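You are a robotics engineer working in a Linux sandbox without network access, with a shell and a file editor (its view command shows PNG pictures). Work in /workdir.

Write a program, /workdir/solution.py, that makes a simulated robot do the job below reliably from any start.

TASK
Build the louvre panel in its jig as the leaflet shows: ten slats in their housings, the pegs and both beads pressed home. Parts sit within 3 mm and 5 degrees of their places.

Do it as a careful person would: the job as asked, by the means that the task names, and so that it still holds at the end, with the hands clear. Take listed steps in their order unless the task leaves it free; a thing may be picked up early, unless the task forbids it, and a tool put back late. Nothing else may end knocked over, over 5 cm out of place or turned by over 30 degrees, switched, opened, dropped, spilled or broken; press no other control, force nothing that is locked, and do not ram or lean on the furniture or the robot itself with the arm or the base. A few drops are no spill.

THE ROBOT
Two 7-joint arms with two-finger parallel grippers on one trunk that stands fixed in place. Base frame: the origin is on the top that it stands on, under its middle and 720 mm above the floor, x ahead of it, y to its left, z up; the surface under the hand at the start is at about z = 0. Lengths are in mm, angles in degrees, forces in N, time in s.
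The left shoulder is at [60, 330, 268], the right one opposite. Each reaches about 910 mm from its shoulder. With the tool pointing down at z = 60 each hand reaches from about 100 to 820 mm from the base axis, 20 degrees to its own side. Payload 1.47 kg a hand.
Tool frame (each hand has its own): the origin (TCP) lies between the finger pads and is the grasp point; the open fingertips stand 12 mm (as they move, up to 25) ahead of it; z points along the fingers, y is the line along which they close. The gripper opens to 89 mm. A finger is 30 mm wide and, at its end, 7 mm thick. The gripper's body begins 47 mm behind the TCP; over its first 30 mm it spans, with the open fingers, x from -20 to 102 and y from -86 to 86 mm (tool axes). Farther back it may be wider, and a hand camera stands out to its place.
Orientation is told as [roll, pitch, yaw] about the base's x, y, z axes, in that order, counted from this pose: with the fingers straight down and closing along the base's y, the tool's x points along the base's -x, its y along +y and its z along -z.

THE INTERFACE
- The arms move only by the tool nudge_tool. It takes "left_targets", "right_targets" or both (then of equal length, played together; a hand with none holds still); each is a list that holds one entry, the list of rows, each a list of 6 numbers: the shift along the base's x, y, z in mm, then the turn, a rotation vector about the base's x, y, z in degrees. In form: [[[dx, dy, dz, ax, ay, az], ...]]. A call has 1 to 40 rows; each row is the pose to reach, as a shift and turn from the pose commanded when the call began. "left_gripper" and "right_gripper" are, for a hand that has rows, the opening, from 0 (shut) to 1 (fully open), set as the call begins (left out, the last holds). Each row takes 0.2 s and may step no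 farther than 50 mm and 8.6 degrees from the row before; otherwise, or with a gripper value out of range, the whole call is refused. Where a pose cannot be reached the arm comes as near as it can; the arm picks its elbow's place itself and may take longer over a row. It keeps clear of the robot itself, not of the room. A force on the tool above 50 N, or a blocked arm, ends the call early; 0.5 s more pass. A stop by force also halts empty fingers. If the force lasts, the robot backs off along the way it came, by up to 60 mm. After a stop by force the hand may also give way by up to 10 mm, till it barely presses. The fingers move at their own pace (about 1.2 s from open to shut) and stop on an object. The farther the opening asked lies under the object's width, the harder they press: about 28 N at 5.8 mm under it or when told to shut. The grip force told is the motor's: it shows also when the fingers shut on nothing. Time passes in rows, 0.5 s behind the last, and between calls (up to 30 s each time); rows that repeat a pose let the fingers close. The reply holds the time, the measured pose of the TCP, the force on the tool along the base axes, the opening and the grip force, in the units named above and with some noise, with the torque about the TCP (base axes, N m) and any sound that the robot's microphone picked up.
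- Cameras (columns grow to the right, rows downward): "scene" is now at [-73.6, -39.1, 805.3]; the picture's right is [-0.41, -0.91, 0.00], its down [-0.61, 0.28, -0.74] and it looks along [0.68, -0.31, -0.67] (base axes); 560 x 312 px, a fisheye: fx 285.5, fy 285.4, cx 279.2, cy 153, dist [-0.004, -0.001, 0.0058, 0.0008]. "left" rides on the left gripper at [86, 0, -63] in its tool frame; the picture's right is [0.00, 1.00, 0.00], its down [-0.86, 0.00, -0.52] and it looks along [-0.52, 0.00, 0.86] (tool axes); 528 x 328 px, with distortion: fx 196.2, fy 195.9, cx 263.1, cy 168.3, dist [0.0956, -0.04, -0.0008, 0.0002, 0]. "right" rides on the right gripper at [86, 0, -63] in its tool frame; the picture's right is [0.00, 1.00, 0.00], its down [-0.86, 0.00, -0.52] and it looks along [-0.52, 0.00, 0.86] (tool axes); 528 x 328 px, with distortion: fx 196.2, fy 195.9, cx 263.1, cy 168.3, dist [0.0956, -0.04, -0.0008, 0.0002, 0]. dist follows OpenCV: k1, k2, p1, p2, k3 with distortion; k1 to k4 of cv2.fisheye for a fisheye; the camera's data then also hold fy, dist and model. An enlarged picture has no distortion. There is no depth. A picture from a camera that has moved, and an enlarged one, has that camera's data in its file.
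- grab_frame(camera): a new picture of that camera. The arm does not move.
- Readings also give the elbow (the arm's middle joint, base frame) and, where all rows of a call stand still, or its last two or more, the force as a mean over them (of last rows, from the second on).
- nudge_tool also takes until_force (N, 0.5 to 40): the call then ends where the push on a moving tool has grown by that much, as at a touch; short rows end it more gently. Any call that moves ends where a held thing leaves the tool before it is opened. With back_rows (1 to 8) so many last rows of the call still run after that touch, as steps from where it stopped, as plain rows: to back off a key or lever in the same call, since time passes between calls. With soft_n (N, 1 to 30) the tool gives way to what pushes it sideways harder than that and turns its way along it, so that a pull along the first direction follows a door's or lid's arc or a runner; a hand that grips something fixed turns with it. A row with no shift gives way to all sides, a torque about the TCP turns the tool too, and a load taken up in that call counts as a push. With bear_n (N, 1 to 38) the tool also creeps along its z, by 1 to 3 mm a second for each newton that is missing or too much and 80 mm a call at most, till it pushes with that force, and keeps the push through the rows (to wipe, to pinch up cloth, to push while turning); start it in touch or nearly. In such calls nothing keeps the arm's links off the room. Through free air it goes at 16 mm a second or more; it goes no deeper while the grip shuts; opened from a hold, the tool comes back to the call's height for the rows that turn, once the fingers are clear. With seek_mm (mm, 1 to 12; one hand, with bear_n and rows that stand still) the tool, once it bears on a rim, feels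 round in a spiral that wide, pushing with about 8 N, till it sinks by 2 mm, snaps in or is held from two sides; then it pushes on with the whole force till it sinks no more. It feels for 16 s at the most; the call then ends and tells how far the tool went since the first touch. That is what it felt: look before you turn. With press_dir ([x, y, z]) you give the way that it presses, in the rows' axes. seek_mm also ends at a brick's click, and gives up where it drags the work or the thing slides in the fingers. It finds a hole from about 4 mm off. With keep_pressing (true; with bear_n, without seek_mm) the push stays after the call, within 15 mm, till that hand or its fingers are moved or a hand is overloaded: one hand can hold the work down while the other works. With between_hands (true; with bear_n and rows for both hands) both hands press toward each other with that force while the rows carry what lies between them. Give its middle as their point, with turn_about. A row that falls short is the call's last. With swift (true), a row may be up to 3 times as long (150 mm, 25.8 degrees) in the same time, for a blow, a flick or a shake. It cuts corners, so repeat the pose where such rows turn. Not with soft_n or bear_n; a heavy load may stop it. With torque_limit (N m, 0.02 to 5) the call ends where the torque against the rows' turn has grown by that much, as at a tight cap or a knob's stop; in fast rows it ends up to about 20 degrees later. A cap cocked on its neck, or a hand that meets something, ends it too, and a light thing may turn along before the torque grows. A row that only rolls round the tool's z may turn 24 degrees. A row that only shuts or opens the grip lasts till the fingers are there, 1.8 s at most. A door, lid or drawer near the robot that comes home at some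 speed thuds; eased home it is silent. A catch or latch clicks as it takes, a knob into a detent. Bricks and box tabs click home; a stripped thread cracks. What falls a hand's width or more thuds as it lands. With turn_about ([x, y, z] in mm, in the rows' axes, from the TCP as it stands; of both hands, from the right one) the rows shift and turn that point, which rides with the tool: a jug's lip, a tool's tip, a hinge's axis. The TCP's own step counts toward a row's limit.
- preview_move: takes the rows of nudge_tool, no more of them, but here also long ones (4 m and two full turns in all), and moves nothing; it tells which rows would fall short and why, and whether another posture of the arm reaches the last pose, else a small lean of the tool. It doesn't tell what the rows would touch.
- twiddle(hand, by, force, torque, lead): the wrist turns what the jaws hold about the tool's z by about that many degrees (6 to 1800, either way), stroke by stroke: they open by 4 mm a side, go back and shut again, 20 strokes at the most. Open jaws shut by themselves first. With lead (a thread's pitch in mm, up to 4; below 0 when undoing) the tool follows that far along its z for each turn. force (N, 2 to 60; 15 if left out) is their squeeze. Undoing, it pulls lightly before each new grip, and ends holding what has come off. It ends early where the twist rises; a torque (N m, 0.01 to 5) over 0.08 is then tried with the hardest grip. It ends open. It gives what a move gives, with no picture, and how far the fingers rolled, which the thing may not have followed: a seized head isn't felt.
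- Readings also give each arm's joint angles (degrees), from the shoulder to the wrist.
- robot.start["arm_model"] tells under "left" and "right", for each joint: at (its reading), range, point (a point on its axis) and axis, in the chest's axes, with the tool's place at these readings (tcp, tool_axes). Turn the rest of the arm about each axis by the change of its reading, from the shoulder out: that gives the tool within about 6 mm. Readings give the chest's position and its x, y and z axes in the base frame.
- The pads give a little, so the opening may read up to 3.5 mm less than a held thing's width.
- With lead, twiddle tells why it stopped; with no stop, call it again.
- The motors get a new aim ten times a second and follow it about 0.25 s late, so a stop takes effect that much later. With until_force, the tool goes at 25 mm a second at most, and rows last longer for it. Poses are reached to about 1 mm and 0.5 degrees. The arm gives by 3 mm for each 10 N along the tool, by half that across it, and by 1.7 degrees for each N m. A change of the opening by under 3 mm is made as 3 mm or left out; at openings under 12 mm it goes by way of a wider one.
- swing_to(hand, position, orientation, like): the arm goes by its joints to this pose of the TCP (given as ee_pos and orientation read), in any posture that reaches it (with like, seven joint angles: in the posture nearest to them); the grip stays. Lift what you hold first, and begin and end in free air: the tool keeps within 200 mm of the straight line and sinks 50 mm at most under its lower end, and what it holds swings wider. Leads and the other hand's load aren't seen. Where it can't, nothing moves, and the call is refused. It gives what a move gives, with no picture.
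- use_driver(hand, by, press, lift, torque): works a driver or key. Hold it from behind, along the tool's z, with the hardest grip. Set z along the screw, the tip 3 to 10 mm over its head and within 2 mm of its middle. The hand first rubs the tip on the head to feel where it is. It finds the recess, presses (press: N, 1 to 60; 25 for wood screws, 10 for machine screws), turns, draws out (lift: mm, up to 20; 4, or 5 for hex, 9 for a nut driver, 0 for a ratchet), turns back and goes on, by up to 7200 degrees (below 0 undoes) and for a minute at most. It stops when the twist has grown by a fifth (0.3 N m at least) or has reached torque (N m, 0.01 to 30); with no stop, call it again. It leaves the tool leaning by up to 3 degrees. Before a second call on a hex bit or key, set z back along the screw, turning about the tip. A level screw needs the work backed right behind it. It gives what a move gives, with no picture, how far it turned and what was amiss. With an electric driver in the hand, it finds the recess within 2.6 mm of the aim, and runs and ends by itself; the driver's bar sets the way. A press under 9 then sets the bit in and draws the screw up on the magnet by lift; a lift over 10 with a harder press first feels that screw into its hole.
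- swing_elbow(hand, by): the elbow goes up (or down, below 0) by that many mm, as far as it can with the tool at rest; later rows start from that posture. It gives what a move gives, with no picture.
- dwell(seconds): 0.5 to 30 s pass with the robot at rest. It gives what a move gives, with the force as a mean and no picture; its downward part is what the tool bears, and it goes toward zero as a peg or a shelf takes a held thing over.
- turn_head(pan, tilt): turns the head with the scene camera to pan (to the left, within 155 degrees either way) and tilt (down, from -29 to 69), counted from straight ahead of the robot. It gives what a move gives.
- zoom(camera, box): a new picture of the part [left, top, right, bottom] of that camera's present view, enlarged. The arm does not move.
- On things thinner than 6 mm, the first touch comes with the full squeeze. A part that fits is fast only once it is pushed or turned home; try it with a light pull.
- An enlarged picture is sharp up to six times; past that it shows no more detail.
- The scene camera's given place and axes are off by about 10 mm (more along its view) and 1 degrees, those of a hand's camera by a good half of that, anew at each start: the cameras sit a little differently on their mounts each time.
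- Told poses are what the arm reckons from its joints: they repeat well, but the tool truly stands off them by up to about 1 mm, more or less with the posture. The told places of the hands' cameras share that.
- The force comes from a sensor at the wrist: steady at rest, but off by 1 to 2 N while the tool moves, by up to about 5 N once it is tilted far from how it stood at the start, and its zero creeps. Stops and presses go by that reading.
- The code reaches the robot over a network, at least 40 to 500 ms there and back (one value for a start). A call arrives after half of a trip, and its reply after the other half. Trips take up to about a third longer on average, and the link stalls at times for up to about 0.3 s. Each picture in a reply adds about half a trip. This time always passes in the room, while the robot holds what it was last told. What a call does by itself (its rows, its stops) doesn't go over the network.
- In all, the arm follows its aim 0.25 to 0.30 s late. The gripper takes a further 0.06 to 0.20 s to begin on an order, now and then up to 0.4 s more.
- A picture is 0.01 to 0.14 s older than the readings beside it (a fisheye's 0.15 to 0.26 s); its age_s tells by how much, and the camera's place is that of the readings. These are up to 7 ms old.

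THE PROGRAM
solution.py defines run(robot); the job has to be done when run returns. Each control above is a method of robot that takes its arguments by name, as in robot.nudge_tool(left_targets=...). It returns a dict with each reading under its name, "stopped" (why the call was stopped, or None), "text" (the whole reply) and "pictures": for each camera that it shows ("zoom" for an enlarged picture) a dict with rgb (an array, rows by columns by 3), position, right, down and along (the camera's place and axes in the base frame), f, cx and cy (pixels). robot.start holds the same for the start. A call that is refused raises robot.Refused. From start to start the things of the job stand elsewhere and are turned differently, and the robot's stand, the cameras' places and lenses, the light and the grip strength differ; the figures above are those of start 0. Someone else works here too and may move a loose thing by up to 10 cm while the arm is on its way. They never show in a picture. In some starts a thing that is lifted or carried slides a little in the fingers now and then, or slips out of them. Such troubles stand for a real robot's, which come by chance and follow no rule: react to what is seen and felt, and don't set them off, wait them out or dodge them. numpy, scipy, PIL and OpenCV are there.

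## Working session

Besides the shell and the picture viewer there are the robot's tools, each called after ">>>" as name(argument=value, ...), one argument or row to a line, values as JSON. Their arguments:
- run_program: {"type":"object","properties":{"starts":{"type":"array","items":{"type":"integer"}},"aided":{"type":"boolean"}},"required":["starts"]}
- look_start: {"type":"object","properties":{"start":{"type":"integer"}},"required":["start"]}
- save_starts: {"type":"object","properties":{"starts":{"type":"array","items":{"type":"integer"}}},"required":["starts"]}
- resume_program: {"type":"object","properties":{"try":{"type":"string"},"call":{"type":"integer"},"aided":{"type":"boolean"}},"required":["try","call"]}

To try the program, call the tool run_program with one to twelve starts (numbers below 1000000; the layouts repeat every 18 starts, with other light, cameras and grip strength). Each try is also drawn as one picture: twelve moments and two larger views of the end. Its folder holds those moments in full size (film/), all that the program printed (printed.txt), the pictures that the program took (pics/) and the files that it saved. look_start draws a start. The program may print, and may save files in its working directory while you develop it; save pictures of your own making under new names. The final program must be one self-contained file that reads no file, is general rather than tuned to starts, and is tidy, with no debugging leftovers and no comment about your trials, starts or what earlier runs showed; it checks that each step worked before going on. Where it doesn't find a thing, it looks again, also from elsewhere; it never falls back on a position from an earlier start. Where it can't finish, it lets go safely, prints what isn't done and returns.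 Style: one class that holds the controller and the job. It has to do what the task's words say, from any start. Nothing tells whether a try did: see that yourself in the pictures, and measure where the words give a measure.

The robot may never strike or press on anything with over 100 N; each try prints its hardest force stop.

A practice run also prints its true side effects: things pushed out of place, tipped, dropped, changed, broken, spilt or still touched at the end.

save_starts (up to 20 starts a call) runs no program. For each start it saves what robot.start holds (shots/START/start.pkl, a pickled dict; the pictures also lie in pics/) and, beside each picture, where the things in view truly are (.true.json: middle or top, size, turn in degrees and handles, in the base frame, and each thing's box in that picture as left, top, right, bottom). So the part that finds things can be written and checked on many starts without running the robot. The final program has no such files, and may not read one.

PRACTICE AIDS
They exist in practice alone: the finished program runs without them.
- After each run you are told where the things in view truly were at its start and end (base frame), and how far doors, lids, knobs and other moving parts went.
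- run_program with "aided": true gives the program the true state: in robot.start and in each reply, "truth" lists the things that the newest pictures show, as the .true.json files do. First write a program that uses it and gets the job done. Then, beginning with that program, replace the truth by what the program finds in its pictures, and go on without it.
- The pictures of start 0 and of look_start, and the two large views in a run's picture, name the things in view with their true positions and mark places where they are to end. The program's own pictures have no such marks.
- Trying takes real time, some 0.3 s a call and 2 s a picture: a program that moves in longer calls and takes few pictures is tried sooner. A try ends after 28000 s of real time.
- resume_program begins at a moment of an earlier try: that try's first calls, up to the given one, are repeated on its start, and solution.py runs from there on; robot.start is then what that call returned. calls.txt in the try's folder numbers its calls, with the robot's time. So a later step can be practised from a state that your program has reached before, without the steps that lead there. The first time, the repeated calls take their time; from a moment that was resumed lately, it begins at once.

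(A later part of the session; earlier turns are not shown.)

```bash
cd /workdir; cat src/a_geometry.py src/b_class.py
```

```text
"""Builds a louvre panel in its jig with two arms and their hand cameras.

Poses are 4 x 4 matrices in the base frame, lengths are mm and angles degrees. A box is the
matrix that maps the cube from -1 to 1 onto it. An edge sample is four vectors: a point, the
stretch of edge around it and the normals of the two faces that meet there. A part's own x runs along
its length, a peg's towards its head; the z of the others points up when they are built in.
"""
from contextlib import suppress
from itertools import product
from types import SimpleNamespace as Record

import cv2
import numpy as np
from numpy.linalg import inv, norm
from scipy.spatial.transform import Rotation

X, Y, Z = np.eye(3)
SIDES = (-1, 1)
DOWN = np.diag([-1.0, 1, -1, 1])
SHOULDERS = {'right': np.array([60.0, -330, 268]), 'left': np.array([60.0, 330, 268])}
OTHER = {'right': 'left', 'left': 'right'}
FULLY_OPEN = 88.8
HOUSINGS = -127.7 + 28 * np.arange(10)


def unit(v):
    return v / np.maximum(norm(v, axis=-1, keepdims=True), 1e-9)


def frame(place=(0, 0, 0), turn=(0, 0, 0)):
    """The pose with this origin, turned by this rotation vector."""
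    pose = np.eye(4)
    pose[:3, :3] = cv2.Rodrigues(np.radians(np.array(turn, float)))[0]
    pose[:3, 3] = place
    return pose


def turn_of(pose):
    return Rotation.from_matrix(pose[:3, :3]).as_rotvec(degrees=True)


def apply(pose, points):
    return np.asarray(points, float) @ pose[:3, :3].T + pose[:3, 3]


def box(x, y, z):
    low, high = np.sort(np.array([x, y, z], float)).T
    return frame((low + high) / 2) @ np.diag([*(high - low) / 2, 1])


def grown(boxes, margin):
    boxes = np.array(boxes)
    boxes[:, :3, :3] *= 1 + margin / norm(boxes[:, :3, :3], axis=1, keepdims=True)
    return boxes


def gap(ours, theirs):
    """The least distance between two sets of boxes; below zero they overlap."""
    apart = ours[:, None, :3, 3] - theirs[None, :, :3, 3]
    sizes = [abs(b[:, :3, :3]).sum(2) for b in (ours, theirs)]
    i, j = np.nonzero((abs(apart) - sizes[0][:, None] - sizes[1][None]).max(2) < 20)
    if not len(i):
        return 20.0
    a, b = ours[i, :3, :3].transpose(0, 2, 1), theirs[j, :3, :3].transpose(0, 2, 1)
    axes = unit(np.concatenate([a, b, np.cross(a[:, :, None], b[:, None]).reshape(-1, 9, 3) + 1e-6 * X], 1))
    spans = abs(axes @ np.concatenate([a, b], 1).transpose(0, 2, 1)).sum(2)
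    return (abs(axes @ apart[i, j, :, None])[..., 0] - spans).max(1).min()


def first_hit(boxes, starts, ends):
    """The share of each line from a start to an end that lies before the first box."""
    back = inv(boxes)
    a, b = (np.atleast_2d(p) @ back[:, :3, :3].transpose(0, 2, 1) + back[:, None, :3, 3] for p in (starts, ends))
    rate = 1 / (b - a + 1e-12)
    middle, half = -a * rate, abs(rate)
    enter, leave = (middle - half).max(2), (middle + half).min(2)
    return np.where((enter < leave) & (leave > 0), enter, 1).min(0).clip(0, 1)


def gripper(opening):
    """The hand's boxes in its tool frame; the first two are the fingertips."""
    tip, inner = tip_reach(opening), opening / 2
    fingers = [((-half, half), (side * inner, side * (inner + thick)), (tip - back, tip - front))
               for half, thick, front, back in ((15, 7.5, 0, 18), (15, 14, 18, 36), (15, 22, 36, 56), (12, 42, 56, 105))
               for side in SIDES]
    body = [((-24, 24), (-52, 52), (-100, -47)), ((-38, 38), (-50, 50), (-250, -85)), ((-57, -30), (-18, 18), (-125, -72)),
            ((72, 104), (-22, 22), (-95, -66))]
    return np.array([box(*ranges) for ranges in fingers + body])


def tip_reach(opening):
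    """How far the fingertips stand ahead of the tool's origin."""
    return np.interp(opening, (0, 6, 26, 40, 60, 88.8), (24.3, 25.1, 25.1, 24.2, 21.2, 12.1))


def grip(spot, yaw, depth, width, cost):
    """A way to hold a part: the tool's pose in the part's frame, with the fingertips that deep under the spot."""
    return Record(pose=spot @ frame(turn=yaw * Z) @ DOWN @ frame((depth - tip_reach(width)) * Z), width=width, cost=cost)


def bar_grips(across, up, depths, stride):
    grips = []
    for face, stage, pitch, yaw, depth in product((0, 90, 180, 270), range(-2, 3), (-20, 0, 20), (0, 180), depths):
        corners = apply(frame(turn=-face * X), [(0, -across, up[0]), (0, across, up[1])])
        spot = frame(turn=face * X) @ frame((stage * stride, corners[:, 1].mean(), corners[:, 2].max()), pitch * Y)
        grips.append(grip(spot, yaw, depth, np.ptp(corners[:, 1]), stage ** 2 + abs(pitch) / 5 + 3 * (depth < depths[0])))
    return grips


def peg_grips():
    """Grips on the head from its end, and on the shank or the head from the side."""
    grips = []
    for roll in (frame(turn=angle * X) for angle in range(0, 360, 45)):
        grips += [grip(roll @ frame(21 * X, (90 + pitch) * Y), 0, depth, 12.6, cost)
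                  for pitch, depth, cost in ((0, 10.6, 0), (-15, 8, 5), (15, 8, 5), (-25, 6, 10), (25, 6, 10))]
        grips += [grip(roll @ frame(x * X), yaw, depth, width, cost) for yaw in (0, 180)
                  for x, depth, width, cost in ((-13, 7, 8, 0), (-13, 2.5, 8, 2), (22, 7, 12.6, 0), (22, 4, 12.6, 2))]
    return grips


def line(start, end, face, other):
    start, end = np.array(start, float), np.array(end, float)
    count = int(np.ceil(norm(end - start) ** 0.75 / 2.5))
    step = (end - start) / count
    return [[start + step * (i + 0.5), step, face, other] for i in range(count)]


def ring(radius, count=16):
    angles = np.arange(count) * 2 * np.pi / count
    return radius * np.c_[np.cos(angles), np.sin(angles)]


def hole(middle, radius, face):
    return [[np.add(middle, (radius * x, radius * y, 0)), (-y * radius * 0.8, x * radius * 0.8, 0), face, face] for x, y in ring(1, 8)]


def prism(outline, low, high, axes=(X, Y, Z)):
    """The edges of an anticlockwise outline in the first two axes, drawn out along the third."""
    corners = np.array(outline, float)
    following = np.roll(corners, -1, 0)
    faces = unit((following - corners) @ [-Y, X])
    edges = []
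    for a, b, face, before in zip(corners, following, faces, np.roll(faces, 1, 0)):
        edges += line((*a, low), (*b, low), face, -Z) + line((*a, high), (*b, high), face, Z)
        edges += line((*a, low), (*a, high), face, before)
    return list(np.array(edges) @ np.array(axes))


def block(x, y, z):
    x, y, z = np.sort([x, y, z])
    return prism([(x[0], y[0]), (x[1], y[0]), (x[1], y[1]), (x[0], y[1])], *z)


def wooden(red, yellow, level):
    return (red > -0.035) & (yellow > np.maximum(red + 0.02, 0.11)) | (level > 240)


def green(red, yellow, level):
    return (red < -0.06) & (yellow > 0.02)


def brown(red, yellow, level):
    return (red > 0.24) & (yellow > 0.26) & (yellow < 1.6 * red)


def shape(name, blocks, edges=None, colour=wooden, alike=(0 * Z,), leads=None, grips=()):
    """A thing's boxes, edges and colour, the turns that leave it looking the same, its leads and its grips."""
    edges = [edge for ranges in blocks for edge in block(*ranges)] if edges is None else edges
    return Record(name=name, boxes=np.array([box(*ranges) for ranges in blocks]), edges=np.reshape(edges, (-1, 4, 3)),
                  half=np.abs(blocks).max((0, 2)), colour=colour, alike=np.array([frame(turn=turn) for turn in alike]),
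                  leads=leads, grips=grips)


def leads(starts, across, up, faces=(0, 90, 180, 270), yaws=(0, 180), rolls=(-32, -16, 0, 16, 32, 45)):
    """The poses in which an upper long edge of a bar runs along x from the origin."""
    poses = []
    for start, face, yaw, roll, side in product(starts, faces, yaws, rolls, SIDES):
        lying = frame(turn=yaw * Z) @ frame(turn=face * X)
        corners = apply(lying, [(0, -across, up[0]), (0, across, up[1])])
        corner = -start, np.sort(corners[:, 1])[max(side, 0)], corners[:, 2].max()
        poses.append(frame(turn=roll * X) @ frame(np.negative(corner)) @ lying)
    return np.array(poses)


def lapped(name, length, shoulder, width, lap, holes, marks=(), alike=(0 * Z,)):
    """A frame member whose ends are halved; lap is the side, up or down, that is cut away."""
    outline = [(-length, -17), (length, -17), (length, 0), (shoulder, 0), (shoulder, 17), (-shoulder, 17),
               (-shoulder, 0), (-length, 0)]
    edges = prism(outline, -width, width, (X, lap * Z, Y)) + list(marks)
    for side in SIDES:
        edges += hole((side * holes, 0, 0), 4.1, lap * Z) + hole((side * holes, 0, -17 * lap), 4.1, -lap * Z)
    blocks = [((-length, length), (-width, width), (0, -17 * lap)), ((-shoulder, shoulder), (-width, width), (0, 17 * lap))]
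    return shape(name, blocks, edges, wooden, alike, leads((length, shoulder), width, (-17, 17), yaws=(0, 180)[len(alike) - 1:]),
                 bar_grips(width, (-17, 17), (19.5, 12), length / 5))


def stile(name, side):
    """A stile with its housings on this side."""
    marks = [edge for end in SIDES for edge in hole((100 * end, 5.2 * side, 17), 2.6, Z)]
    for middle in HOUSINGS:
        near, far = middle + 9.9, middle + 23.2
        marks += line((near, 9 * side, 17), (far, 9 * side, 17), Z, Z)
        for x, wall in ((near, middle - 4.7), (far, middle + 4.7)):
            marks += line((x, 9 * side, 17), (x, 18 * side, 17), Z, Z)
            marks += line((wall - 7, 18 * side, -7), (wall + 11, 18 * side, 11), side * Y, side * Y)
    form = lapped(name, 190, 149.4, 18, 1, 170, marks)
    x, y, z = form.edges[:, 0].T
    mouth = (y == 18 * side) & (z == 17) & (form.edges[:, 1, 0] != 0) & (x > -120) & ((x + 120) % 28 < 17)
    form.edges = form.edges[~mouth]
    return form


def jig(hinge_stile, seat):
    """The packer and the fences, and the same with the hinge stile in them."""
    blocks = [((-63, 63), (-140, 140), (15, 18))]
    for i, j in product(SIDES, SIDES):
        blocks += [((100.6 * i, 112.6 * i), (150 * j, 190 * j), (15, 26.3)), ((66 * i, 100 * i), (190.6 * j, 202.6 * j), (15, 26.3))]
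    bare = shape('jig', blocks)
    loaded = shape('jig', blocks, leads=np.concatenate([leads([140], 63, (15, 18), [0], rolls=[0]) @ frame(turn=90 * Z),
                                                        leads([63], 140, (15, 18), [0], rolls=[0])]))
    edges = hinge_stile.edges @ seat[:3, :3].T
    edges[:, 0] += seat[:3, 3]
    loaded.edges = np.concatenate([bare.edges, edges])
    loaded.boxes = np.concatenate([bare.boxes, seat @ hinge_stile.boxes])
    return bare, loaded


HINGE_STILE, STILE = stile('hinge stile', -1), stile('closing stile', 1)
RAIL = lapped('rail', 100, 63.3, 20, -1, 82, alike=(0 * Z, 180 * Z))
SLAT = shape('slat', [((-72, 72), (-3, 3), (-18, 18))],
             prism([(3, -16.1), (3, 16.1), (0.8, 18), (-0.8, 18), (-3, 16.1), (-3, -16.1), (-0.8, -18), (0.8, -18)],
                   -72, 72, (Y, Z, X)),
             green, (0 * Z, 180 * X, 180 * Y, 180 * Z), leads([72], 3, (-17, 17), (0, 90), [0]),
             bar_grips(3, (-18, 18), (9, 5), 20))
BEAD = shape('bead', [((-148, 148), (-13, 13), (-1, 9))] + [((x - 2, x + 2), (-2, 2), (-9, -1)) for x in (-100, 100)],
             prism([(13, -1), (13, 6.8), (10.4, 9), (-10.4, 9), (-13, 6.8), (-13, -1)], -148, 148, (Y, Z, X)),
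             wooden, (0 * Z, 180 * Z), leads([148], 13, (-1, 8), yaws=[0]), bar_grips(13, (-1, 9), (8, 5), 38))
PEG = shape('peg', [((-21, 9), (-3.5, 3.5), (-3.5, 3.5)), ((9, 21), (-6, 6), (-6, 6))],
            prism(ring(6.3, 12), 9, 20, (Y, Z, X)) + prism(ring(4, 12), -20.5, 9, (Y, Z, X)),
            brown, [turn * X for turn in range(0, 360, 15)], leads((21, 15, 9), 4, (0, 0), [0], rolls=(-30, 0, 30)),
            peg_grips())
HINGE_SEAT = frame((-82, 0, 32), 90 * Z)
JIG, LOADED_JIG = jig(HINGE_STILE, HINGE_SEAT)
HOLDERS = shape('holders', [((127, 153), (-456, -316), (15, 47.5))] +
                [((x - 10, x + 10), (-306, -220), (15, 25)) for x in (-75, 125)] +
                [((x - 7, x + 7), (228, 450), (15, 26.5)) for x in (-110, -10, 60, 160)])
BOARD = shape('board', [((-141, 192), (-460, 458), (0, 15))])
ROOM = shape('table and leaflet', [((-600, 260), (-560, 700), (-30, 0))] +
             [((-400, -158 - 19 * i), (-320, 380), (0, 45 * i + 45)) for i in range(6)], [])
TABLE = box((-260, 280), (-580, 640), (-5, 100))


def seat(name, form, place, turn, hover, shorts, opening, play, way=Z, snap=0):
    """Where a part belongs in the jig's frame, and how it gets there.

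    It is lined up at hover mm along way, let go with the fingers at that opening one of the shorts before the end,
    counts as entered within play of the end, and is then pressed home with the force snap if it is a push fit.
    """
    return Record(name=name, shape=form, pose=frame(place, turn), hover=hover, shorts=shorts, opening=opening, play=play,
                  way=way, snap=snap)


SEATS = ([seat('hinge stile', HINGE_STILE, (-82, 0, 32), 90 * Z, 40, (0, 4), 52, 4),
          seat('closing stile', STILE, (82, 0, 32), 90 * Z, 20, (0, 4), 52, 4)] +
         [seat(f'rail {n + 1}', RAIL, (0, y, 32), 0 * Z, 40, (0, 4), 54, 4) for n, y in enumerate((170, -170))] +
         [seat(f'peg {n + 1}', PEG, (x, y, 39), -90 * Y, 36, (12,), 26, 20, snap=35)
          for n, (y, x) in enumerate(product((170, -170), (82, -82)))] +
         [seat(f'slat {n + 1}', SLAT, (0, y, 32), -45 * X, 48, (15, 20, 26), 11, 30, unit(Y + Z))
          for n, y in enumerate(HOUSINGS[::-1])] +
         [seat(f'bead {n + 1}', BEAD, (x, 0, 50), 90 * Z, 15, (0, 3), 42, 5, snap=36) for n, x in enumerate((76.8, -76.8))])
SUPPLY = ([(HINGE_STILE, HINGE_SEAT), (STILE, frame((163, 0, 32), 90 * Z))] +
          [(RAIL, frame((-30, y, 32))) for y in (-353, -425)] + [(BEAD, frame((25, y, 26))) for y in (-236, -290)] +
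          [(SLAT, frame((x, 245 + 47 * i, 33))) for x in (-60, 110) for i in range(5)] +
          [(PEG, frame((140, -332 - 36 * i, 39), -90 * Y)) for i in range(4)])


def solid(things):
    return np.concatenate([np.zeros((0, 4, 4))] + [t.pose @ t.shape.boxes for t in things if t.pose is not None])


def inward(edges):
    return edges[:, 0] - 3.3 * unit(edges[:, 2] + edges[:, 3])


def facing(edges, eye):
    """Which edges can be seen from the eye; a round surface shows only its outline."""
    front = ((eye[..., None, None, :] - edges[:, :1]) * edges[:, 2:]).sum(-1) > 0
    bend = (edges[:, 2] * edges[:, 3]).sum(1)
    return np.where((bend > 0.72) & (bend < 0.999), front[..., 0] ^ front[..., 1], front.any(-1))


def levers(axes, points, ways):
    """How far each point goes along its way for a shift along, or a turn about, each of the axes."""
    ways = ways @ axes[:3, :3]
    return np.c_[ways, np.radians(np.cross(apply(inv(axes), points), ways))]


def sample(image, spots):
    return cv2.remap(image, spots.astype(np.float32), None, cv2.INTER_LINEAR, borderMode=cv2.BORDER_REPLICATE)


def heading(ways, slack=0):
    """Which of eight directions in a picture the ways have, give or take the slack."""
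    eighths = np.arctan2(ways[..., 1], ways[..., 0]) * 8 / np.pi
    return np.array([(eighths + more).round().astype(int) % 8 for more in {0, -slack, slack}])


def offsets(form, pose, other):
    """The distance and the angle between two poses of a shape."""
    change = inv(other) @ pose
    cosine = change[0, 0] if form is PEG else max((np.trace(change @ turn) - 2) / 2 for turn in form.alike)
    return norm(change[:3, 3]), np.degrees(np.arccos(np.clip(cosine, -1, 1)))


def same(form, pose, other, distance, angle):
    return bool(np.all(np.less(offsets(form, pose, other), (distance, angle))))


def along(lines):
    """Poses at either end of each line, with x along it and y level."""
    lines = np.concatenate([lines, lines[:, ::-1]])
    ways = unit(lines[:, 1] - lines[:, 0])
    level = unit(np.cross(Z, ways))
    poses = np.tile(np.eye(4), (len(lines), 1, 1))
    poses[:, :3] = np.stack([ways, level, np.cross(ways, level), lines[:, 0]], -1)
    return poses


def jumps(*ranges):
    """All combinations of shifts along x and z and turns about y, each given as its limits and its step."""
    return np.array([frame((x, 0, z), pitch * Y) for x, z, pitch in product(*(np.arange(a, b + 1, step) for a, b, step in ranges))])


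LENGTHWISE = jumps((-100, 100, 4), (0, 0, 1), (0, 0, 1))
IN_FINGERS = jumps((-24, 24, 3), (-4, 12, 4), (-45, 45, 3))
IN_SEAT = jumps((0, 0, 1), (0, 33, 3), (-12, 12, 3))


def pointing(place, yaw=180, lean=0 * Z):
    """The tool's pose with the fingers down, turned by yaw and then leaned by that rotation vector."""
    return frame(place, lean) @ frame(turn=yaw * Z) @ DOWN


def backed(tools, distance):
    return tools @ frame(-distance * Z)


def leaning(tools):
    return np.degrees(np.arccos(np.clip(-tools[..., 2, 2], -1, 1)))


def bearing(hand, point):
    x, y, _ = point - SHOULDERS[hand]
    return np.degrees(np.arctan2(y, x))


def nearer(point):
    return 'left' if point[1] > 0 else 'right'


def swept(tool, opening, distances=(0, 20, 45)):
    """The hand's boxes on its way to this pose."""
    return np.concatenate([backed(tool, distance) @ gripper(opening) for distance in distances])


def cramp(room):
    """The cost of having only so much room."""
    return max(4 - room, 0) ** 2 / 4 if room > 0.3 else np.inf


def strain(hand, tools):
    """The cost of the arm's posture, elbow up, at these poses of the tool; infinite where it is of no use.

    A low upper arm would lie on the leaflet, a straight wrist is singular and the wrist's roll has its limits.
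    """
    z, reach = tools[..., :3, 2], tools[..., :3, 3] - SHOULDERS[hand]
    forearm = unit(reach * (1, 1, 0))
    for _ in range(3):
        out = unit(np.cross(np.cross(z, forearm), z))
        wrist = reach - 247 * z - 76 * out
        span = norm(wrist, axis=-1)
        rise = np.arcsin(wrist[..., 2] / span)
        at_shoulder, at_wrist = (np.arccos(np.clip((a * a + span ** 2 - b * b) / (2 * a * span), -1, 1))
                                 for a, b in ((297.7, 351.2), (351.2, 297.7)))
        slope = (rise - at_wrist - np.radians(12.7))[..., None]
        forearm = unit(wrist * (1, 1, 0)) * np.cos(slope) + Z * np.sin(slope)
    pitch = 79.8 - np.degrees(rise + at_shoulder)
    bend, roll = (np.degrees(np.arccos((a * b).sum(-1).clip(-1, 1))) for a, b in ((forearm, z), (out, tools[..., :3, 0])))
    cost = (pitch - 41).clip(0) ** 2 / 10 + 6 * (pitch - 48).clip(0) + (30 - bend).clip(0) ** 2 / 20 + (roll / 90) ** 2
    return np.where((pitch < 57) & (bend > 15) & (bend < 150) & (roll < 155) & (span > 200) & (out[..., 2] < 0.8), cost, np.inf)


def between(hand, start, end, step):
    """Poses from the start to the end, a row apart, on the way that keeps the wrist's roll in its range."""
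    def split(tool):
        lean = unit(np.cross(-Z, tool[:3, 2])) * leaning(tool)
        x, y = (frame(turn=-lean) @ tool @ DOWN)[:2, 0]
        ahead = bearing(hand, backed(tool, 150)[:3, 3])
        return np.r_[tool[:3, 3], lean, (np.degrees(np.arctan2(y, x)) - ahead) % 360 + ahead]

    start, end = split(start), split(end)
    change = end - start
    count = int(max(norm(change[:3]) / step, (norm(change[3:6]) + abs(change[6])) / 8)) + 1
    return [pointing(row[:3], row[6], row[3:6]) for row in np.linspace(start, end, count + 1)[1:]]


PARKS = {hand: pointing((350, 1.45 * shoulder[1], 300)) for hand, shoulder in SHOULDERS.items()}
MEETINGS = np.array([frame((x, y, 140), yaw * Z) @ frame(turn=spin * Y)
                     for x, y, yaw, spin in product((0, 50), (-80, 0, 80), (-25, 0, 25), range(0, 360, 45))])


class Louvre:
    """The controller of the two arms and the job that they do."""

    SEEN = 0.33     # the agreement from which a thing counts as seen where it was expected
    FOUND = 0.45    # the same for a thing that was searched for

    def __init__(self, robot):
        self.robot, self.reading = robot, robot.start
        self.aim = {hand: self.tool(hand) for hand in OTHER}
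        self.samples = dict.fromkeys(OTHER, 1)
        self.mount = {hand: np.eye(4) for hand in OTHER}
        self.cast = {hand: np.zeros(2) for hand in OTHER}
        self.jig = Record(shape=JIG, pose=None)
        self.bench = [Record(shape=form, pose=None) for form in (HOLDERS, BOARD, ROOM)]
        self.parts = []
        self.hold = None
        self.snaps = 0

    def known(self, *but):
        """The things whose poses are known, but for these."""
        return [t for t in [self.jig, *self.bench, *self.parts] if t.pose is not None and not any(t is b for b in but)]

    def loose(self, form=None):
        return [part for part in self.parts if part.seat is None and (form is None or part.shape is form)]

    def filled(self, seat):
        return any(part.seat is seat for part in self.parts)

    def lose(self, part):
        """Forgets the part's pose but for where to begin looking."""
        part.last, part.pose, part.seat, part.sought = part.pose, None, None, False
```

```bash
cd /workdir; cat src/c_vision.py src/d_motion.py
```

```text
    # Seeing

    def see(self, hand, *points):
        """A view from the hand's camera, and an enlarged one of each point that it shows."""
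        picture = self.call('grab_frame', camera=hand)['pictures'][hand]
        views = [self.make_view(hand, picture)]
        size = np.array(picture['rgb'].shape[1::-1])
        for spot, inside in (self.project(views[0], point) for point in points):
            if inside:
                middle = (inv(views[0].lens) @ [*spot, 1])[:2] * picture['f'] + (picture['cx'], picture['cy'])
                corner = np.clip(middle - size / 7, 0, size * 5 / 7)
                enlarged = self.call('zoom', camera=hand, box=np.r_[corner, corner + size * 2 / 7].tolist())
                views.append(self.make_view(hand, enlarged['pictures']['zoom']))
        return views

    def make_view(self, hand, picture):
        """A picture without distortion, with what is needed to project into it."""
        lens = np.array([[picture['f'], 0, picture['cx'] - 0.5],
                         [0, picture.get('fy', picture['f']), picture['cy'] - 0.5], [0, 0, 1]])
        image = np.asarray(picture['rgb'], np.float32)
        if np.any(picture.get('dist', 0)):
            finer = np.diag([1.4, 1.4, 1]) @ lens - [[0, 0, 0.09 * lens[0, 2]], [0, 0, 0.06 * lens[1, 2]], [0, 0, 0]]
            size = (int(image.shape[1] * 1.31), int(image.shape[0] * 1.34))
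            maps = cv2.initUndistortRectifyMap(lens, np.array(picture['dist'], float), None, finer, size, cv2.CV_32FC1)
            image, lens = cv2.remap(image, *maps, cv2.INTER_CUBIC, borderMode=cv2.BORDER_REPLICATE), finer
        told = frame(picture['position'])
        told[:3, :3] = Rotation.from_matrix(np.c_[picture['right'], picture['down'], picture['along']]).as_matrix()
        hands = grown(np.concatenate([self.hand_boxes(hand)[:-1], self.hand_boxes(OTHER[hand])]), 2)
        return Record(hand=hand, image=cv2.GaussianBlur(image, (0, 0), 0.7), lens=lens, told=told, gripper=hands, segments=None)

    def camera(self, view):
        return view.told @ self.mount[view.hand]

    def project(self, view, points):
        """Pixels of the points, and whether each lies in the picture."""
        local = apply(inv(self.camera(view)), points) @ view.lens.T
        spots = local[..., :2] / np.maximum(local[..., 2:], 1)
        limits = np.array(view.image.shape[1::-1]) - 5
        return spots, (local[..., 2] > 20) & (spots > 4).all(-1) & (spots < limits).all(-1)

    def rays(self, view, spots):
        return np.insert(spots, 2, 1, axis=-1) @ (self.camera(view)[:3, :3] @ inv(view.lens)).T

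    def tints(self, view, spots):
        """How much redder than green, how much greener than blue and how bright the picture is at these spots."""
        colours = sample(view.image, spots).clip(0)
        red, yellow = np.moveaxis(-np.diff(np.log(colours + 3)) - self.cast[view.hand], -1, 0)
        return np.array([red, yellow, colours[..., 1]])

    def visible(self, things, view):
        """For each thing, the edge samples that the view should show."""
        eye = self.camera(view)[:3, 3]
        boxes = np.concatenate([view.gripper, grown(solid(self.known(*things) + things), -0.4)])
        shown = []
        for thing in things:
            edges = thing.shape.edges
            points = apply(thing.pose, edges[:, 0])
            keep = facing(edges, apply(inv(thing.pose), eye)) & self.project(view, points)[1]
            keep[keep] = first_hit(boxes, points[keep], eye) == 1
            shown.append(edges[keep])
        return shown

    def match(self, view, points, ways, reach):
        """For each edge sample: the way across it, how far off the picture's edge is, its quality, a pixel's size."""
        across = unit(np.cross(points - self.camera(view)[:3, 3], ways))
        spots = self.project(view, points)[0]
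        slope = self.project(view, points + across)[0] - spots
        pixel = 1 / np.maximum(norm(slope, axis=1, keepdims=True), 1e-3)
        spread = np.maximum(reach, pixel)
        steps = np.linspace(-2.5, 2.5, 21)
        half = np.maximum(spread / 4, pixel)
        rise = 0
        for side in SIDES:
            rise += side * sample(view.image, spots[:, None] + slope[:, None] * (steps * spread + side * half)[..., None])
        contrast = norm(rise, axis=2)
        left, mid, right = contrast[:, :-2], contrast[:, 1:-1], contrast[:, 2:]
        offset = steps[1:-1] + 0.125 * (right - left) / np.maximum(2 * mid - left - right, 1e-3)
        quality = np.where((mid >= left) & (mid > right), mid ** 2 / (mid ** 2 + (12 + 16 * reach) ** 2) * np.exp(-offset ** 2 / 2), 0)
        best = np.arange(len(points)), quality.argmax(1)
        return across, offset[best].clip(-3, 3) * spread[:, 0], quality[best], pixel[:, 0]

    def align(self, things, views, spread, reaches=(3, 2, 1, 0.5), axes=None, mount=None):
        """Moves the things as one till their edges lie on those in the views; returns how well they agree.

        spread is how far they may be off along and about the axes; with mount, that hand's camera is fitted too.
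        """
        axes = frame(things[0].pose[:3, 3]) if axes is None else axes
        stiffness = np.maximum([*spread, *([6] * 3 + [0.7] * 3 if mount else [0] * 6)], 1e-4) ** -2.0
        total = np.zeros(12)
        for reach in reaches:
            shown = [self.visible(things, view) for view in views]
            for _ in range(3):
                rows, misses, weights = [np.zeros((0, 12))], [[]], [[]]
                for view, edges in zip(views, shown):
                    points = np.concatenate([apply(t.pose, e[:, 0]) for t, e in zip(things, edges)])
                    ways = np.concatenate([e[:, 1] @ t.pose[:3, :3].T for t, e in zip(things, edges)])
                    if len(points):
                        across, miss, quality, pixel = self.match(view, points, ways, reach)
                        rows.append(np.c_[levers(axes, points, across), -levers(self.camera(view), points, across)])
                        misses.append(miss)
                        weights.append(quality / (pixel ** 2 + 0.5 + reach ** 2 / 4))
                rows, misses, weights = map(np.concatenate, (rows, misses, weights))
                step = np.linalg.solve((rows.T * weights) @ rows + np.diag(stiffness),
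                                       (rows.T * weights) @ misses - stiffness * total)
                total += step
                change = axes @ frame(step[:3], step[3:6]) @ inv(axes)
                for thing in things:
                    thing.pose = change @ thing.pose
                if mount:
                    self.mount[mount] = self.mount[mount] @ frame(step[6:9], step[9:])
        return self.agreement(things, views)

    def agreement(self, things, views):
        """From 0 to 1: how well the views show the things' edges and colours where they are thought to be."""
        found, expected = 0, 40
        for view in views:
            for thing, edges in zip(things, self.visible(things, view)):
                if len(edges):
                    spots = self.project(view, apply(thing.pose, inward(edges)))[0]
                    right = thing.shape.colour(*self.tints(view, spots[None]))[0]
                    quality = self.match(view, apply(thing.pose, edges[:, 0]), edges[:, 1] @ thing.pose[:3, :3].T, 0.7)[2]
                    lengths = norm(edges[:, 1], axis=1) + 2
                    found += (quality * (0.2 + 0.8 * right)) @ lengths
                    expected += lengths.sum()
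        return found / expected

    def clues(self, view, known, colour):
        """What a view shows of things that aren't known yet.

        That is its straight edges as pairs of rays, the nearness to them for eight directions, where it has the
        colour and where the fingers aren't in the way.
        """
        if view.segments is None:
            planes = view.image.mean(2), 128 + 2.5 * (view.image[..., 0] - view.image[..., 1])
            found = [cv2.createLineSegmentDetector().detect(plane.clip(0, 255).astype(np.uint8))[0] for plane in planes]
            view.segments = np.concatenate([np.zeros((0, 1, 4))] + [f for f in found if f is not None]).reshape(-1, 2, 2)
        camera, size = self.camera(view), view.image.shape[:2]
        grid = np.moveaxis(np.indices(size)[::-1], 0, -1)
        coarse = self.rays(view, grid[3::6, 3::6])
        clear = first_hit(view.gripper, camera[:3, 3] + 400 * coarse.reshape(-1, 3), camera[:3, 3]) == 1
        clear = cv2.resize(clear.reshape(coarse.shape[:2]).astype(np.float32), size[::-1]) > 0.9
        tinted = (colour(*self.tints(view, grid)) & clear).astype(np.float32)
        starts, ways = view.segments[:, :1], np.diff(view.segments, axis=1)
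        beside = [starts + ways * [[0.2], [0.5], [0.8]] + 2.5 * side * unit(ways)[..., ::-1] * [1, -1] for side in SIDES]
        segments = view.segments[np.any([sample(tinted, spots).sum(1) > 1.5 for spots in beside], 0)]
        blank = np.ones((8, *size), np.uint8)

        def draw(strokes, slack, value, width):
            for (a, b), layers in zip(strokes.round().astype(int), heading(strokes[:, 1] - strokes[:, 0], slack).T):
                for layer in set(layers):
                    cv2.line(blank[layer], a, b, value, width)

        draw(segments, 0.4, 0, 1)
        for thing, edges in zip(known, self.visible(known, view)):
            draw(self.project(view, apply(thing.pose, edges[:, :1] + edges[:, 1:2] * [[-0.6], [0.6]]))[0], 0.9, 1, 4)
        near = np.exp(-np.array([cv2.distanceTransform(layer, cv2.DIST_L2, 3).clip(0, 20) for layer in blank]) ** 2 / 12)
        return Record(view=view, rays=self.rays(view, segments), near=near, clear=clear,
                      tinted=cv2.dilate(tinted, np.ones((3, 3))))

    def support(self, clue, points, ways):
        """For edge samples: how near they lie to a clue's edge of their direction, and whether they are in view."""
        spots, inside = self.project(clue.view, points)
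        layer = heading(self.project(clue.view, points + unit(ways))[0] - spots)[0]
        column, row = np.moveaxis((spots * inside[..., None] + 0.5).astype(int), -1, 0)
        return clue.near[layer, row, column], inside & clue.clear[row, column]

    def lines(self, form, clue, clues, region):
        """Lines in space that could be long edges of the shape: one view's edges, lifted to where the others see them."""
        eye, rays = self.camera(clue.view)[:3, 3], clue.rays[(clue.rays[..., 2] < -0.2).all(1)]
        levels = np.array(list(product(np.arange(3, 90, 6), repeat=2)))
        ends = eye + rays[:, None] * ((levels - eye[2]) / rays[:, None, :, 2])[..., None]
        ways = ends[:, :, 1] - ends[:, :, 0]
        lengths, rise = norm(ways, axis=2) / form.half.max() / 2, abs(unit(ways)[..., 2])
        able = (lengths > 0.25) & (lengths < 1.15) & (rise < 0.7) & (abs(apply(inv(region), ends)) < 1).all((2, 3))
        points = ends[able][:, :1] + ways[able][:, None] * np.linspace(0.1, 0.9, 5)[:, None]
        scores = np.where(able, 0.5 - 0.3 * rise, -9)
        for other in clues:
            value, inside = self.support(other, points, ways[able][:, None])
            scores[able] += 9 * (value.mean(1).clip(0, 0.6) - 0.6) if other is clue else ((value - 0.4) * inside).mean(1)
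        best = np.arange(len(rays))[:, None], np.argsort(-scores, 1)[:, :3]
        worth = (scores[best].clip(-1, 1) * lengths[best]).ravel()
        return ends[best].reshape(-1, 2, 3)[np.argsort(-worth)[:min(60, (worth > 0).sum())]]

    def rank(self, form, poses, clues, count):
        """The poses in the order of their support, judged by about that many edge samples."""
        run = np.cumsum(norm(form.edges[:, 1], axis=1))
        edges = form.edges[np.unique(np.searchsorted(run, np.linspace(0, run[-1], count)))]
        scores = np.zeros(len(poses))
        for clue, first in product(clues, range(0, len(poses), 4000)):
            turns, places = poses[first:first + 4000, :3, :3], poses[first:first + 4000, None, :3, 3]
            points, ways, inner = (v @ turns.transpose(0, 2, 1) for v in (edges[:, 0], edges[:, 1], inward(edges)))
            value, inside = self.support(clue, points + places, ways)
            value = value + sample(clue.tinted, self.project(clue.view, inner + places)[0]) - 1.1
            eyes = ((self.camera(clue.view)[:3, 3] - places) @ turns)[:, 0]
            scores[first:first + 4000] += (value * inside * facing(edges, eyes)).sum(1)
        return poses[np.argsort(-scores)]

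    def search(self, thing, views, region, hints=()):
        """Looks for the thing at the hints and anywhere in the region; returns the agreement of the best pose."""
        form, thing.pose = thing.shape, None
        known = self.known()
        clues = [self.clues(view, known, form.colour) for view in views]
        poses = along(np.concatenate([self.lines(form, clue, clues, region) for clue in clues]))
        poses = (poses[:, None] @ form.leads).reshape(-1, 4, 4)
        poses = self.rank(form, self.rank(form, poses, clues, 24)[:2000], clues, 150)
        world, tried, results = solid(known), [], [(0, None)]
        for pose in [*hints, *poses[:600]]:
            crowd = [other for other in tried if norm(other[:3, 3] - pose[:3, 3]) < form.half.max() / 2]
            if len(tried) == 16 + len(hints) or len(crowd) == 6 or any(same(form, pose, other, 6, 12) for other in crowd):
                continue
            if any(pose is hint for hint in hints) or gap(pose @ form.boxes, world) > -8:
                tried.append(pose)
                thing.pose = pose
                score = self.align([thing], views, [8] * 6, (3, 1.5, 0.7))
                if not known or -3 < gap(solid([thing]), world) < 4 or any(same(form, thing.pose, hint, 3, 8) for hint in hints):
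                    results.append((score, thing.pose))
        score, thing.pose = max(results, key=lambda result: result[0])
        return score

    def refit(self, part, views, spread, axes, leaps):
        """Aligns the part, also from those of the leaps in these axes that the views favour; returns the agreement."""
        starts = axes @ leaps @ inv(axes) @ part.pose
        results = [(self.align([part], views, spread, axes=axes) + 0.05, part.pose)]
        clues = [self.clues(view, self.known(part), part.shape.colour) for view in views]
        for part.pose in self.rank(part.shape, starts, clues, 150)[:3]:
            results.append((self.align([part], views, spread, axes=axes), part.pose))
        part.pose = max(results, key=lambda result: result[0])[1]
        return self.agreement([part], views)

    def balance(self, views):
        """Takes the cameras' colour cast from the bare board beside the packer."""
        points = apply(self.jig.pose, [(x, y, 15) for x in (72, 90) for y in range(-130, 131, 20)])
        tints = []
        for view in views:
            spots, inside = self.project(view, points)
            tints.append(self.tints(view, spots[None])[:2, 0, inside])
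        self.cast[views[0].hand] += np.clip(np.median(np.hstack(tints), axis=1) - (0.19, 0.15), -0.1, 0.1)

    # Moving

    def tool(self, hand):
        pose = frame(self.reading[hand + '_ee_pos'])
        pose[:3, :3] = Rotation.from_euler('xyz', self.reading[hand + '_orientation'], degrees=True).as_matrix()
        return pose @ DOWN

    def width(self, hand):
        return self.reading[hand + '_grip_width']

    def hand_boxes(self, hand):
        return self.tool(hand) @ gripper(self.width(hand))

    def call(self, control, **arguments):
        """Uses a control of the robot and keeps what the reply tells."""
        reply = getattr(self.robot, control)(**arguments)
        self.reading = {**self.reading, **reply}
        self.snaps += 'heard: snap' in reply['text']
        if self.hold:
            self.hold.part.pose = self.tool(self.hold.hand) @ inv(self.hold.pose)
        return reply

    def move(self, hand, *poses, step=40, rest=0, opening=None, **options):
        """Takes the tool through the poses; returns whether a touch ended the way.

        Rows count from the commanded pose, which no reply gives: it is reckoned along, and evened out with the
        measured pose after each free move.
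        """
        path = [self.aim[hand]]
        for pose in poses or path[:]:
            path += between(hand, path[-1], pose, step)
        path = path[1:] + path[-1:] * rest
        free = poses and not options
        if opening is not None:
            options[hand + '_gripper'] = float(opening / FULLY_OPEN)
        while path:
            start = self.aim[hand]
            rows = np.array([np.r_[pose[:3, 3] - start[:3, 3], turn_of(pose @ inv(start))] for pose in path[:40]])
            rows = rows[:20] if norm(rows[:, 3:], axis=1).max() > 165 else rows
            stopped = self.call('nudge_tool', **{hand + '_targets': [rows.tolist()]}, **options)['stopped'] or ''
            self.aim[hand], path, tool = path[len(rows) - 1], path[len(rows):], self.tool(hand)
            touched = "on the row's line" in stopped
            if touched:
                way = unit(rows[-1, :3])
                self.aim[hand], self.samples[hand] = frame(way * (way @ (tool - start)[:3, 3])) @ start, 1
            elif stopped or 'bear_n' in options:
                self.aim[hand], self.samples[hand] = tool, 0
            elif free and not path:
                self.samples[hand] = min(self.samples[hand] + 1, 8)
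                miss = inv(self.aim[hand]) @ tool
                share = 1 if norm(miss[:3, 3]) > 4 else 1 / self.samples[hand]
                self.aim[hand] = self.aim[hand] @ frame(share * miss[:3, 3], share * turn_of(miss))
            if self.hold and self.hold.hand == hand and ('left the tool' in stopped or self.width(hand) < self.hold.width / 2):
                part, self.hold = self.hold.part, None
                self.lose(part)
                raise RuntimeError(f'the {part.shape.name} slipped out of the fingers')
            if stopped and free:
                raise RuntimeError(f'the {hand} arm was stopped on its way')
            if stopped:
                return True
        return False

    def shift(self, hand, by, **options):
        return self.move(hand, frame(by) @ self.aim[hand], **options)

    def travel(self, hand, goal, opening=None):
        """Takes the tool to the goal along the lowest way that keeps it and its load clear of everything."""
        if not self.hold and goal is not PARKS[hand]:
            self.park(OTHER[hand])
        start, world = self.aim[hand], self.known()
        boxes = gripper(max(self.width(hand), opening or 0))
        if self.hold and self.hold.hand == hand:
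            form, world = self.hold.part.shape, self.known(self.hold.part)
            boxes = np.concatenate([boxes, inv(self.hold.pose) @ grown(form.boxes, form.half.max() / 12)])
        world = np.concatenate([solid(world), self.hand_boxes(OTHER[hand])])
        ways = []
        for level in min(start[2, 3], goal[2, 3]) + np.arange(0, 260, 15):
            ends = [frame(max(level - pose[2, 3], 0) * Z) @ pose for pose in (start, goal)]
            ways.append((min(gap(pose @ boxes, world) for pose in [ends[0], *between(hand, *ends, 20)]), ends))
            if ways[-1][0] > 15:
                break
        room, ends = max(ways, key=lambda way: way[0])
        if room < 0:
            raise RuntimeError(f'there is no free way for the {hand} hand')
        self.move(hand, *ends, goal, step=20 if self.hold else 35, opening=opening)
        if not self.hold and abs(self.reading[hand + '_joint angles'][2]) > 25:
            with suppress(self.robot.Refused):
                self.call('swing_elbow', hand=hand, by=40)
                self.aim[hand], self.samples[hand] = self.tool(hand), 1
        if norm((self.tool(hand) - goal)[:3, 3]) > 10:
            raise RuntimeError(f'the {hand} hand fell short')

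    def park(self, hand):
        if norm((self.aim[hand] - PARKS[hand])[:3, 3]) > 20:
            self.travel(hand, PARKS[hand])

    def look_at(self, hand, point, height, yaw=0, zoom=()):
        """Views of the point from about that high above it, with the hand turned by yaw from its easiest posture."""
        out, world, options = unit((point - SHOULDERS[hand]) * (1, 1, 0)), solid(self.known()), []
        for lean, back, rise in product((0, 15, 30), range(0, 241, 30), range(0, 161, 40)):
            tool = backed(pointing(point - back * out, bearing(hand, point) + 180 + yaw, lean * np.cross(-Z, out)), height + rise)
            options.append((strain(hand, tool) + lean / 10 + (back + rise) / 15, tool))
        for cost, tool in sorted(options, key=lambda option: option[0]):
            if cost < np.inf and gap(tool @ gripper(FULLY_OPEN), world) > 15:
                self.travel(hand, tool, FULLY_OPEN)
                return self.see(hand, *zoom)
        return []

    def look_down(self, x, y):
        """A wide view from high above this place."""
        self.travel(nearer((x, y)), pointing((x - 30, y, 300), lean=-25 * Y), FULLY_OPEN)
        return self.see(nearer((x, y)))
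```

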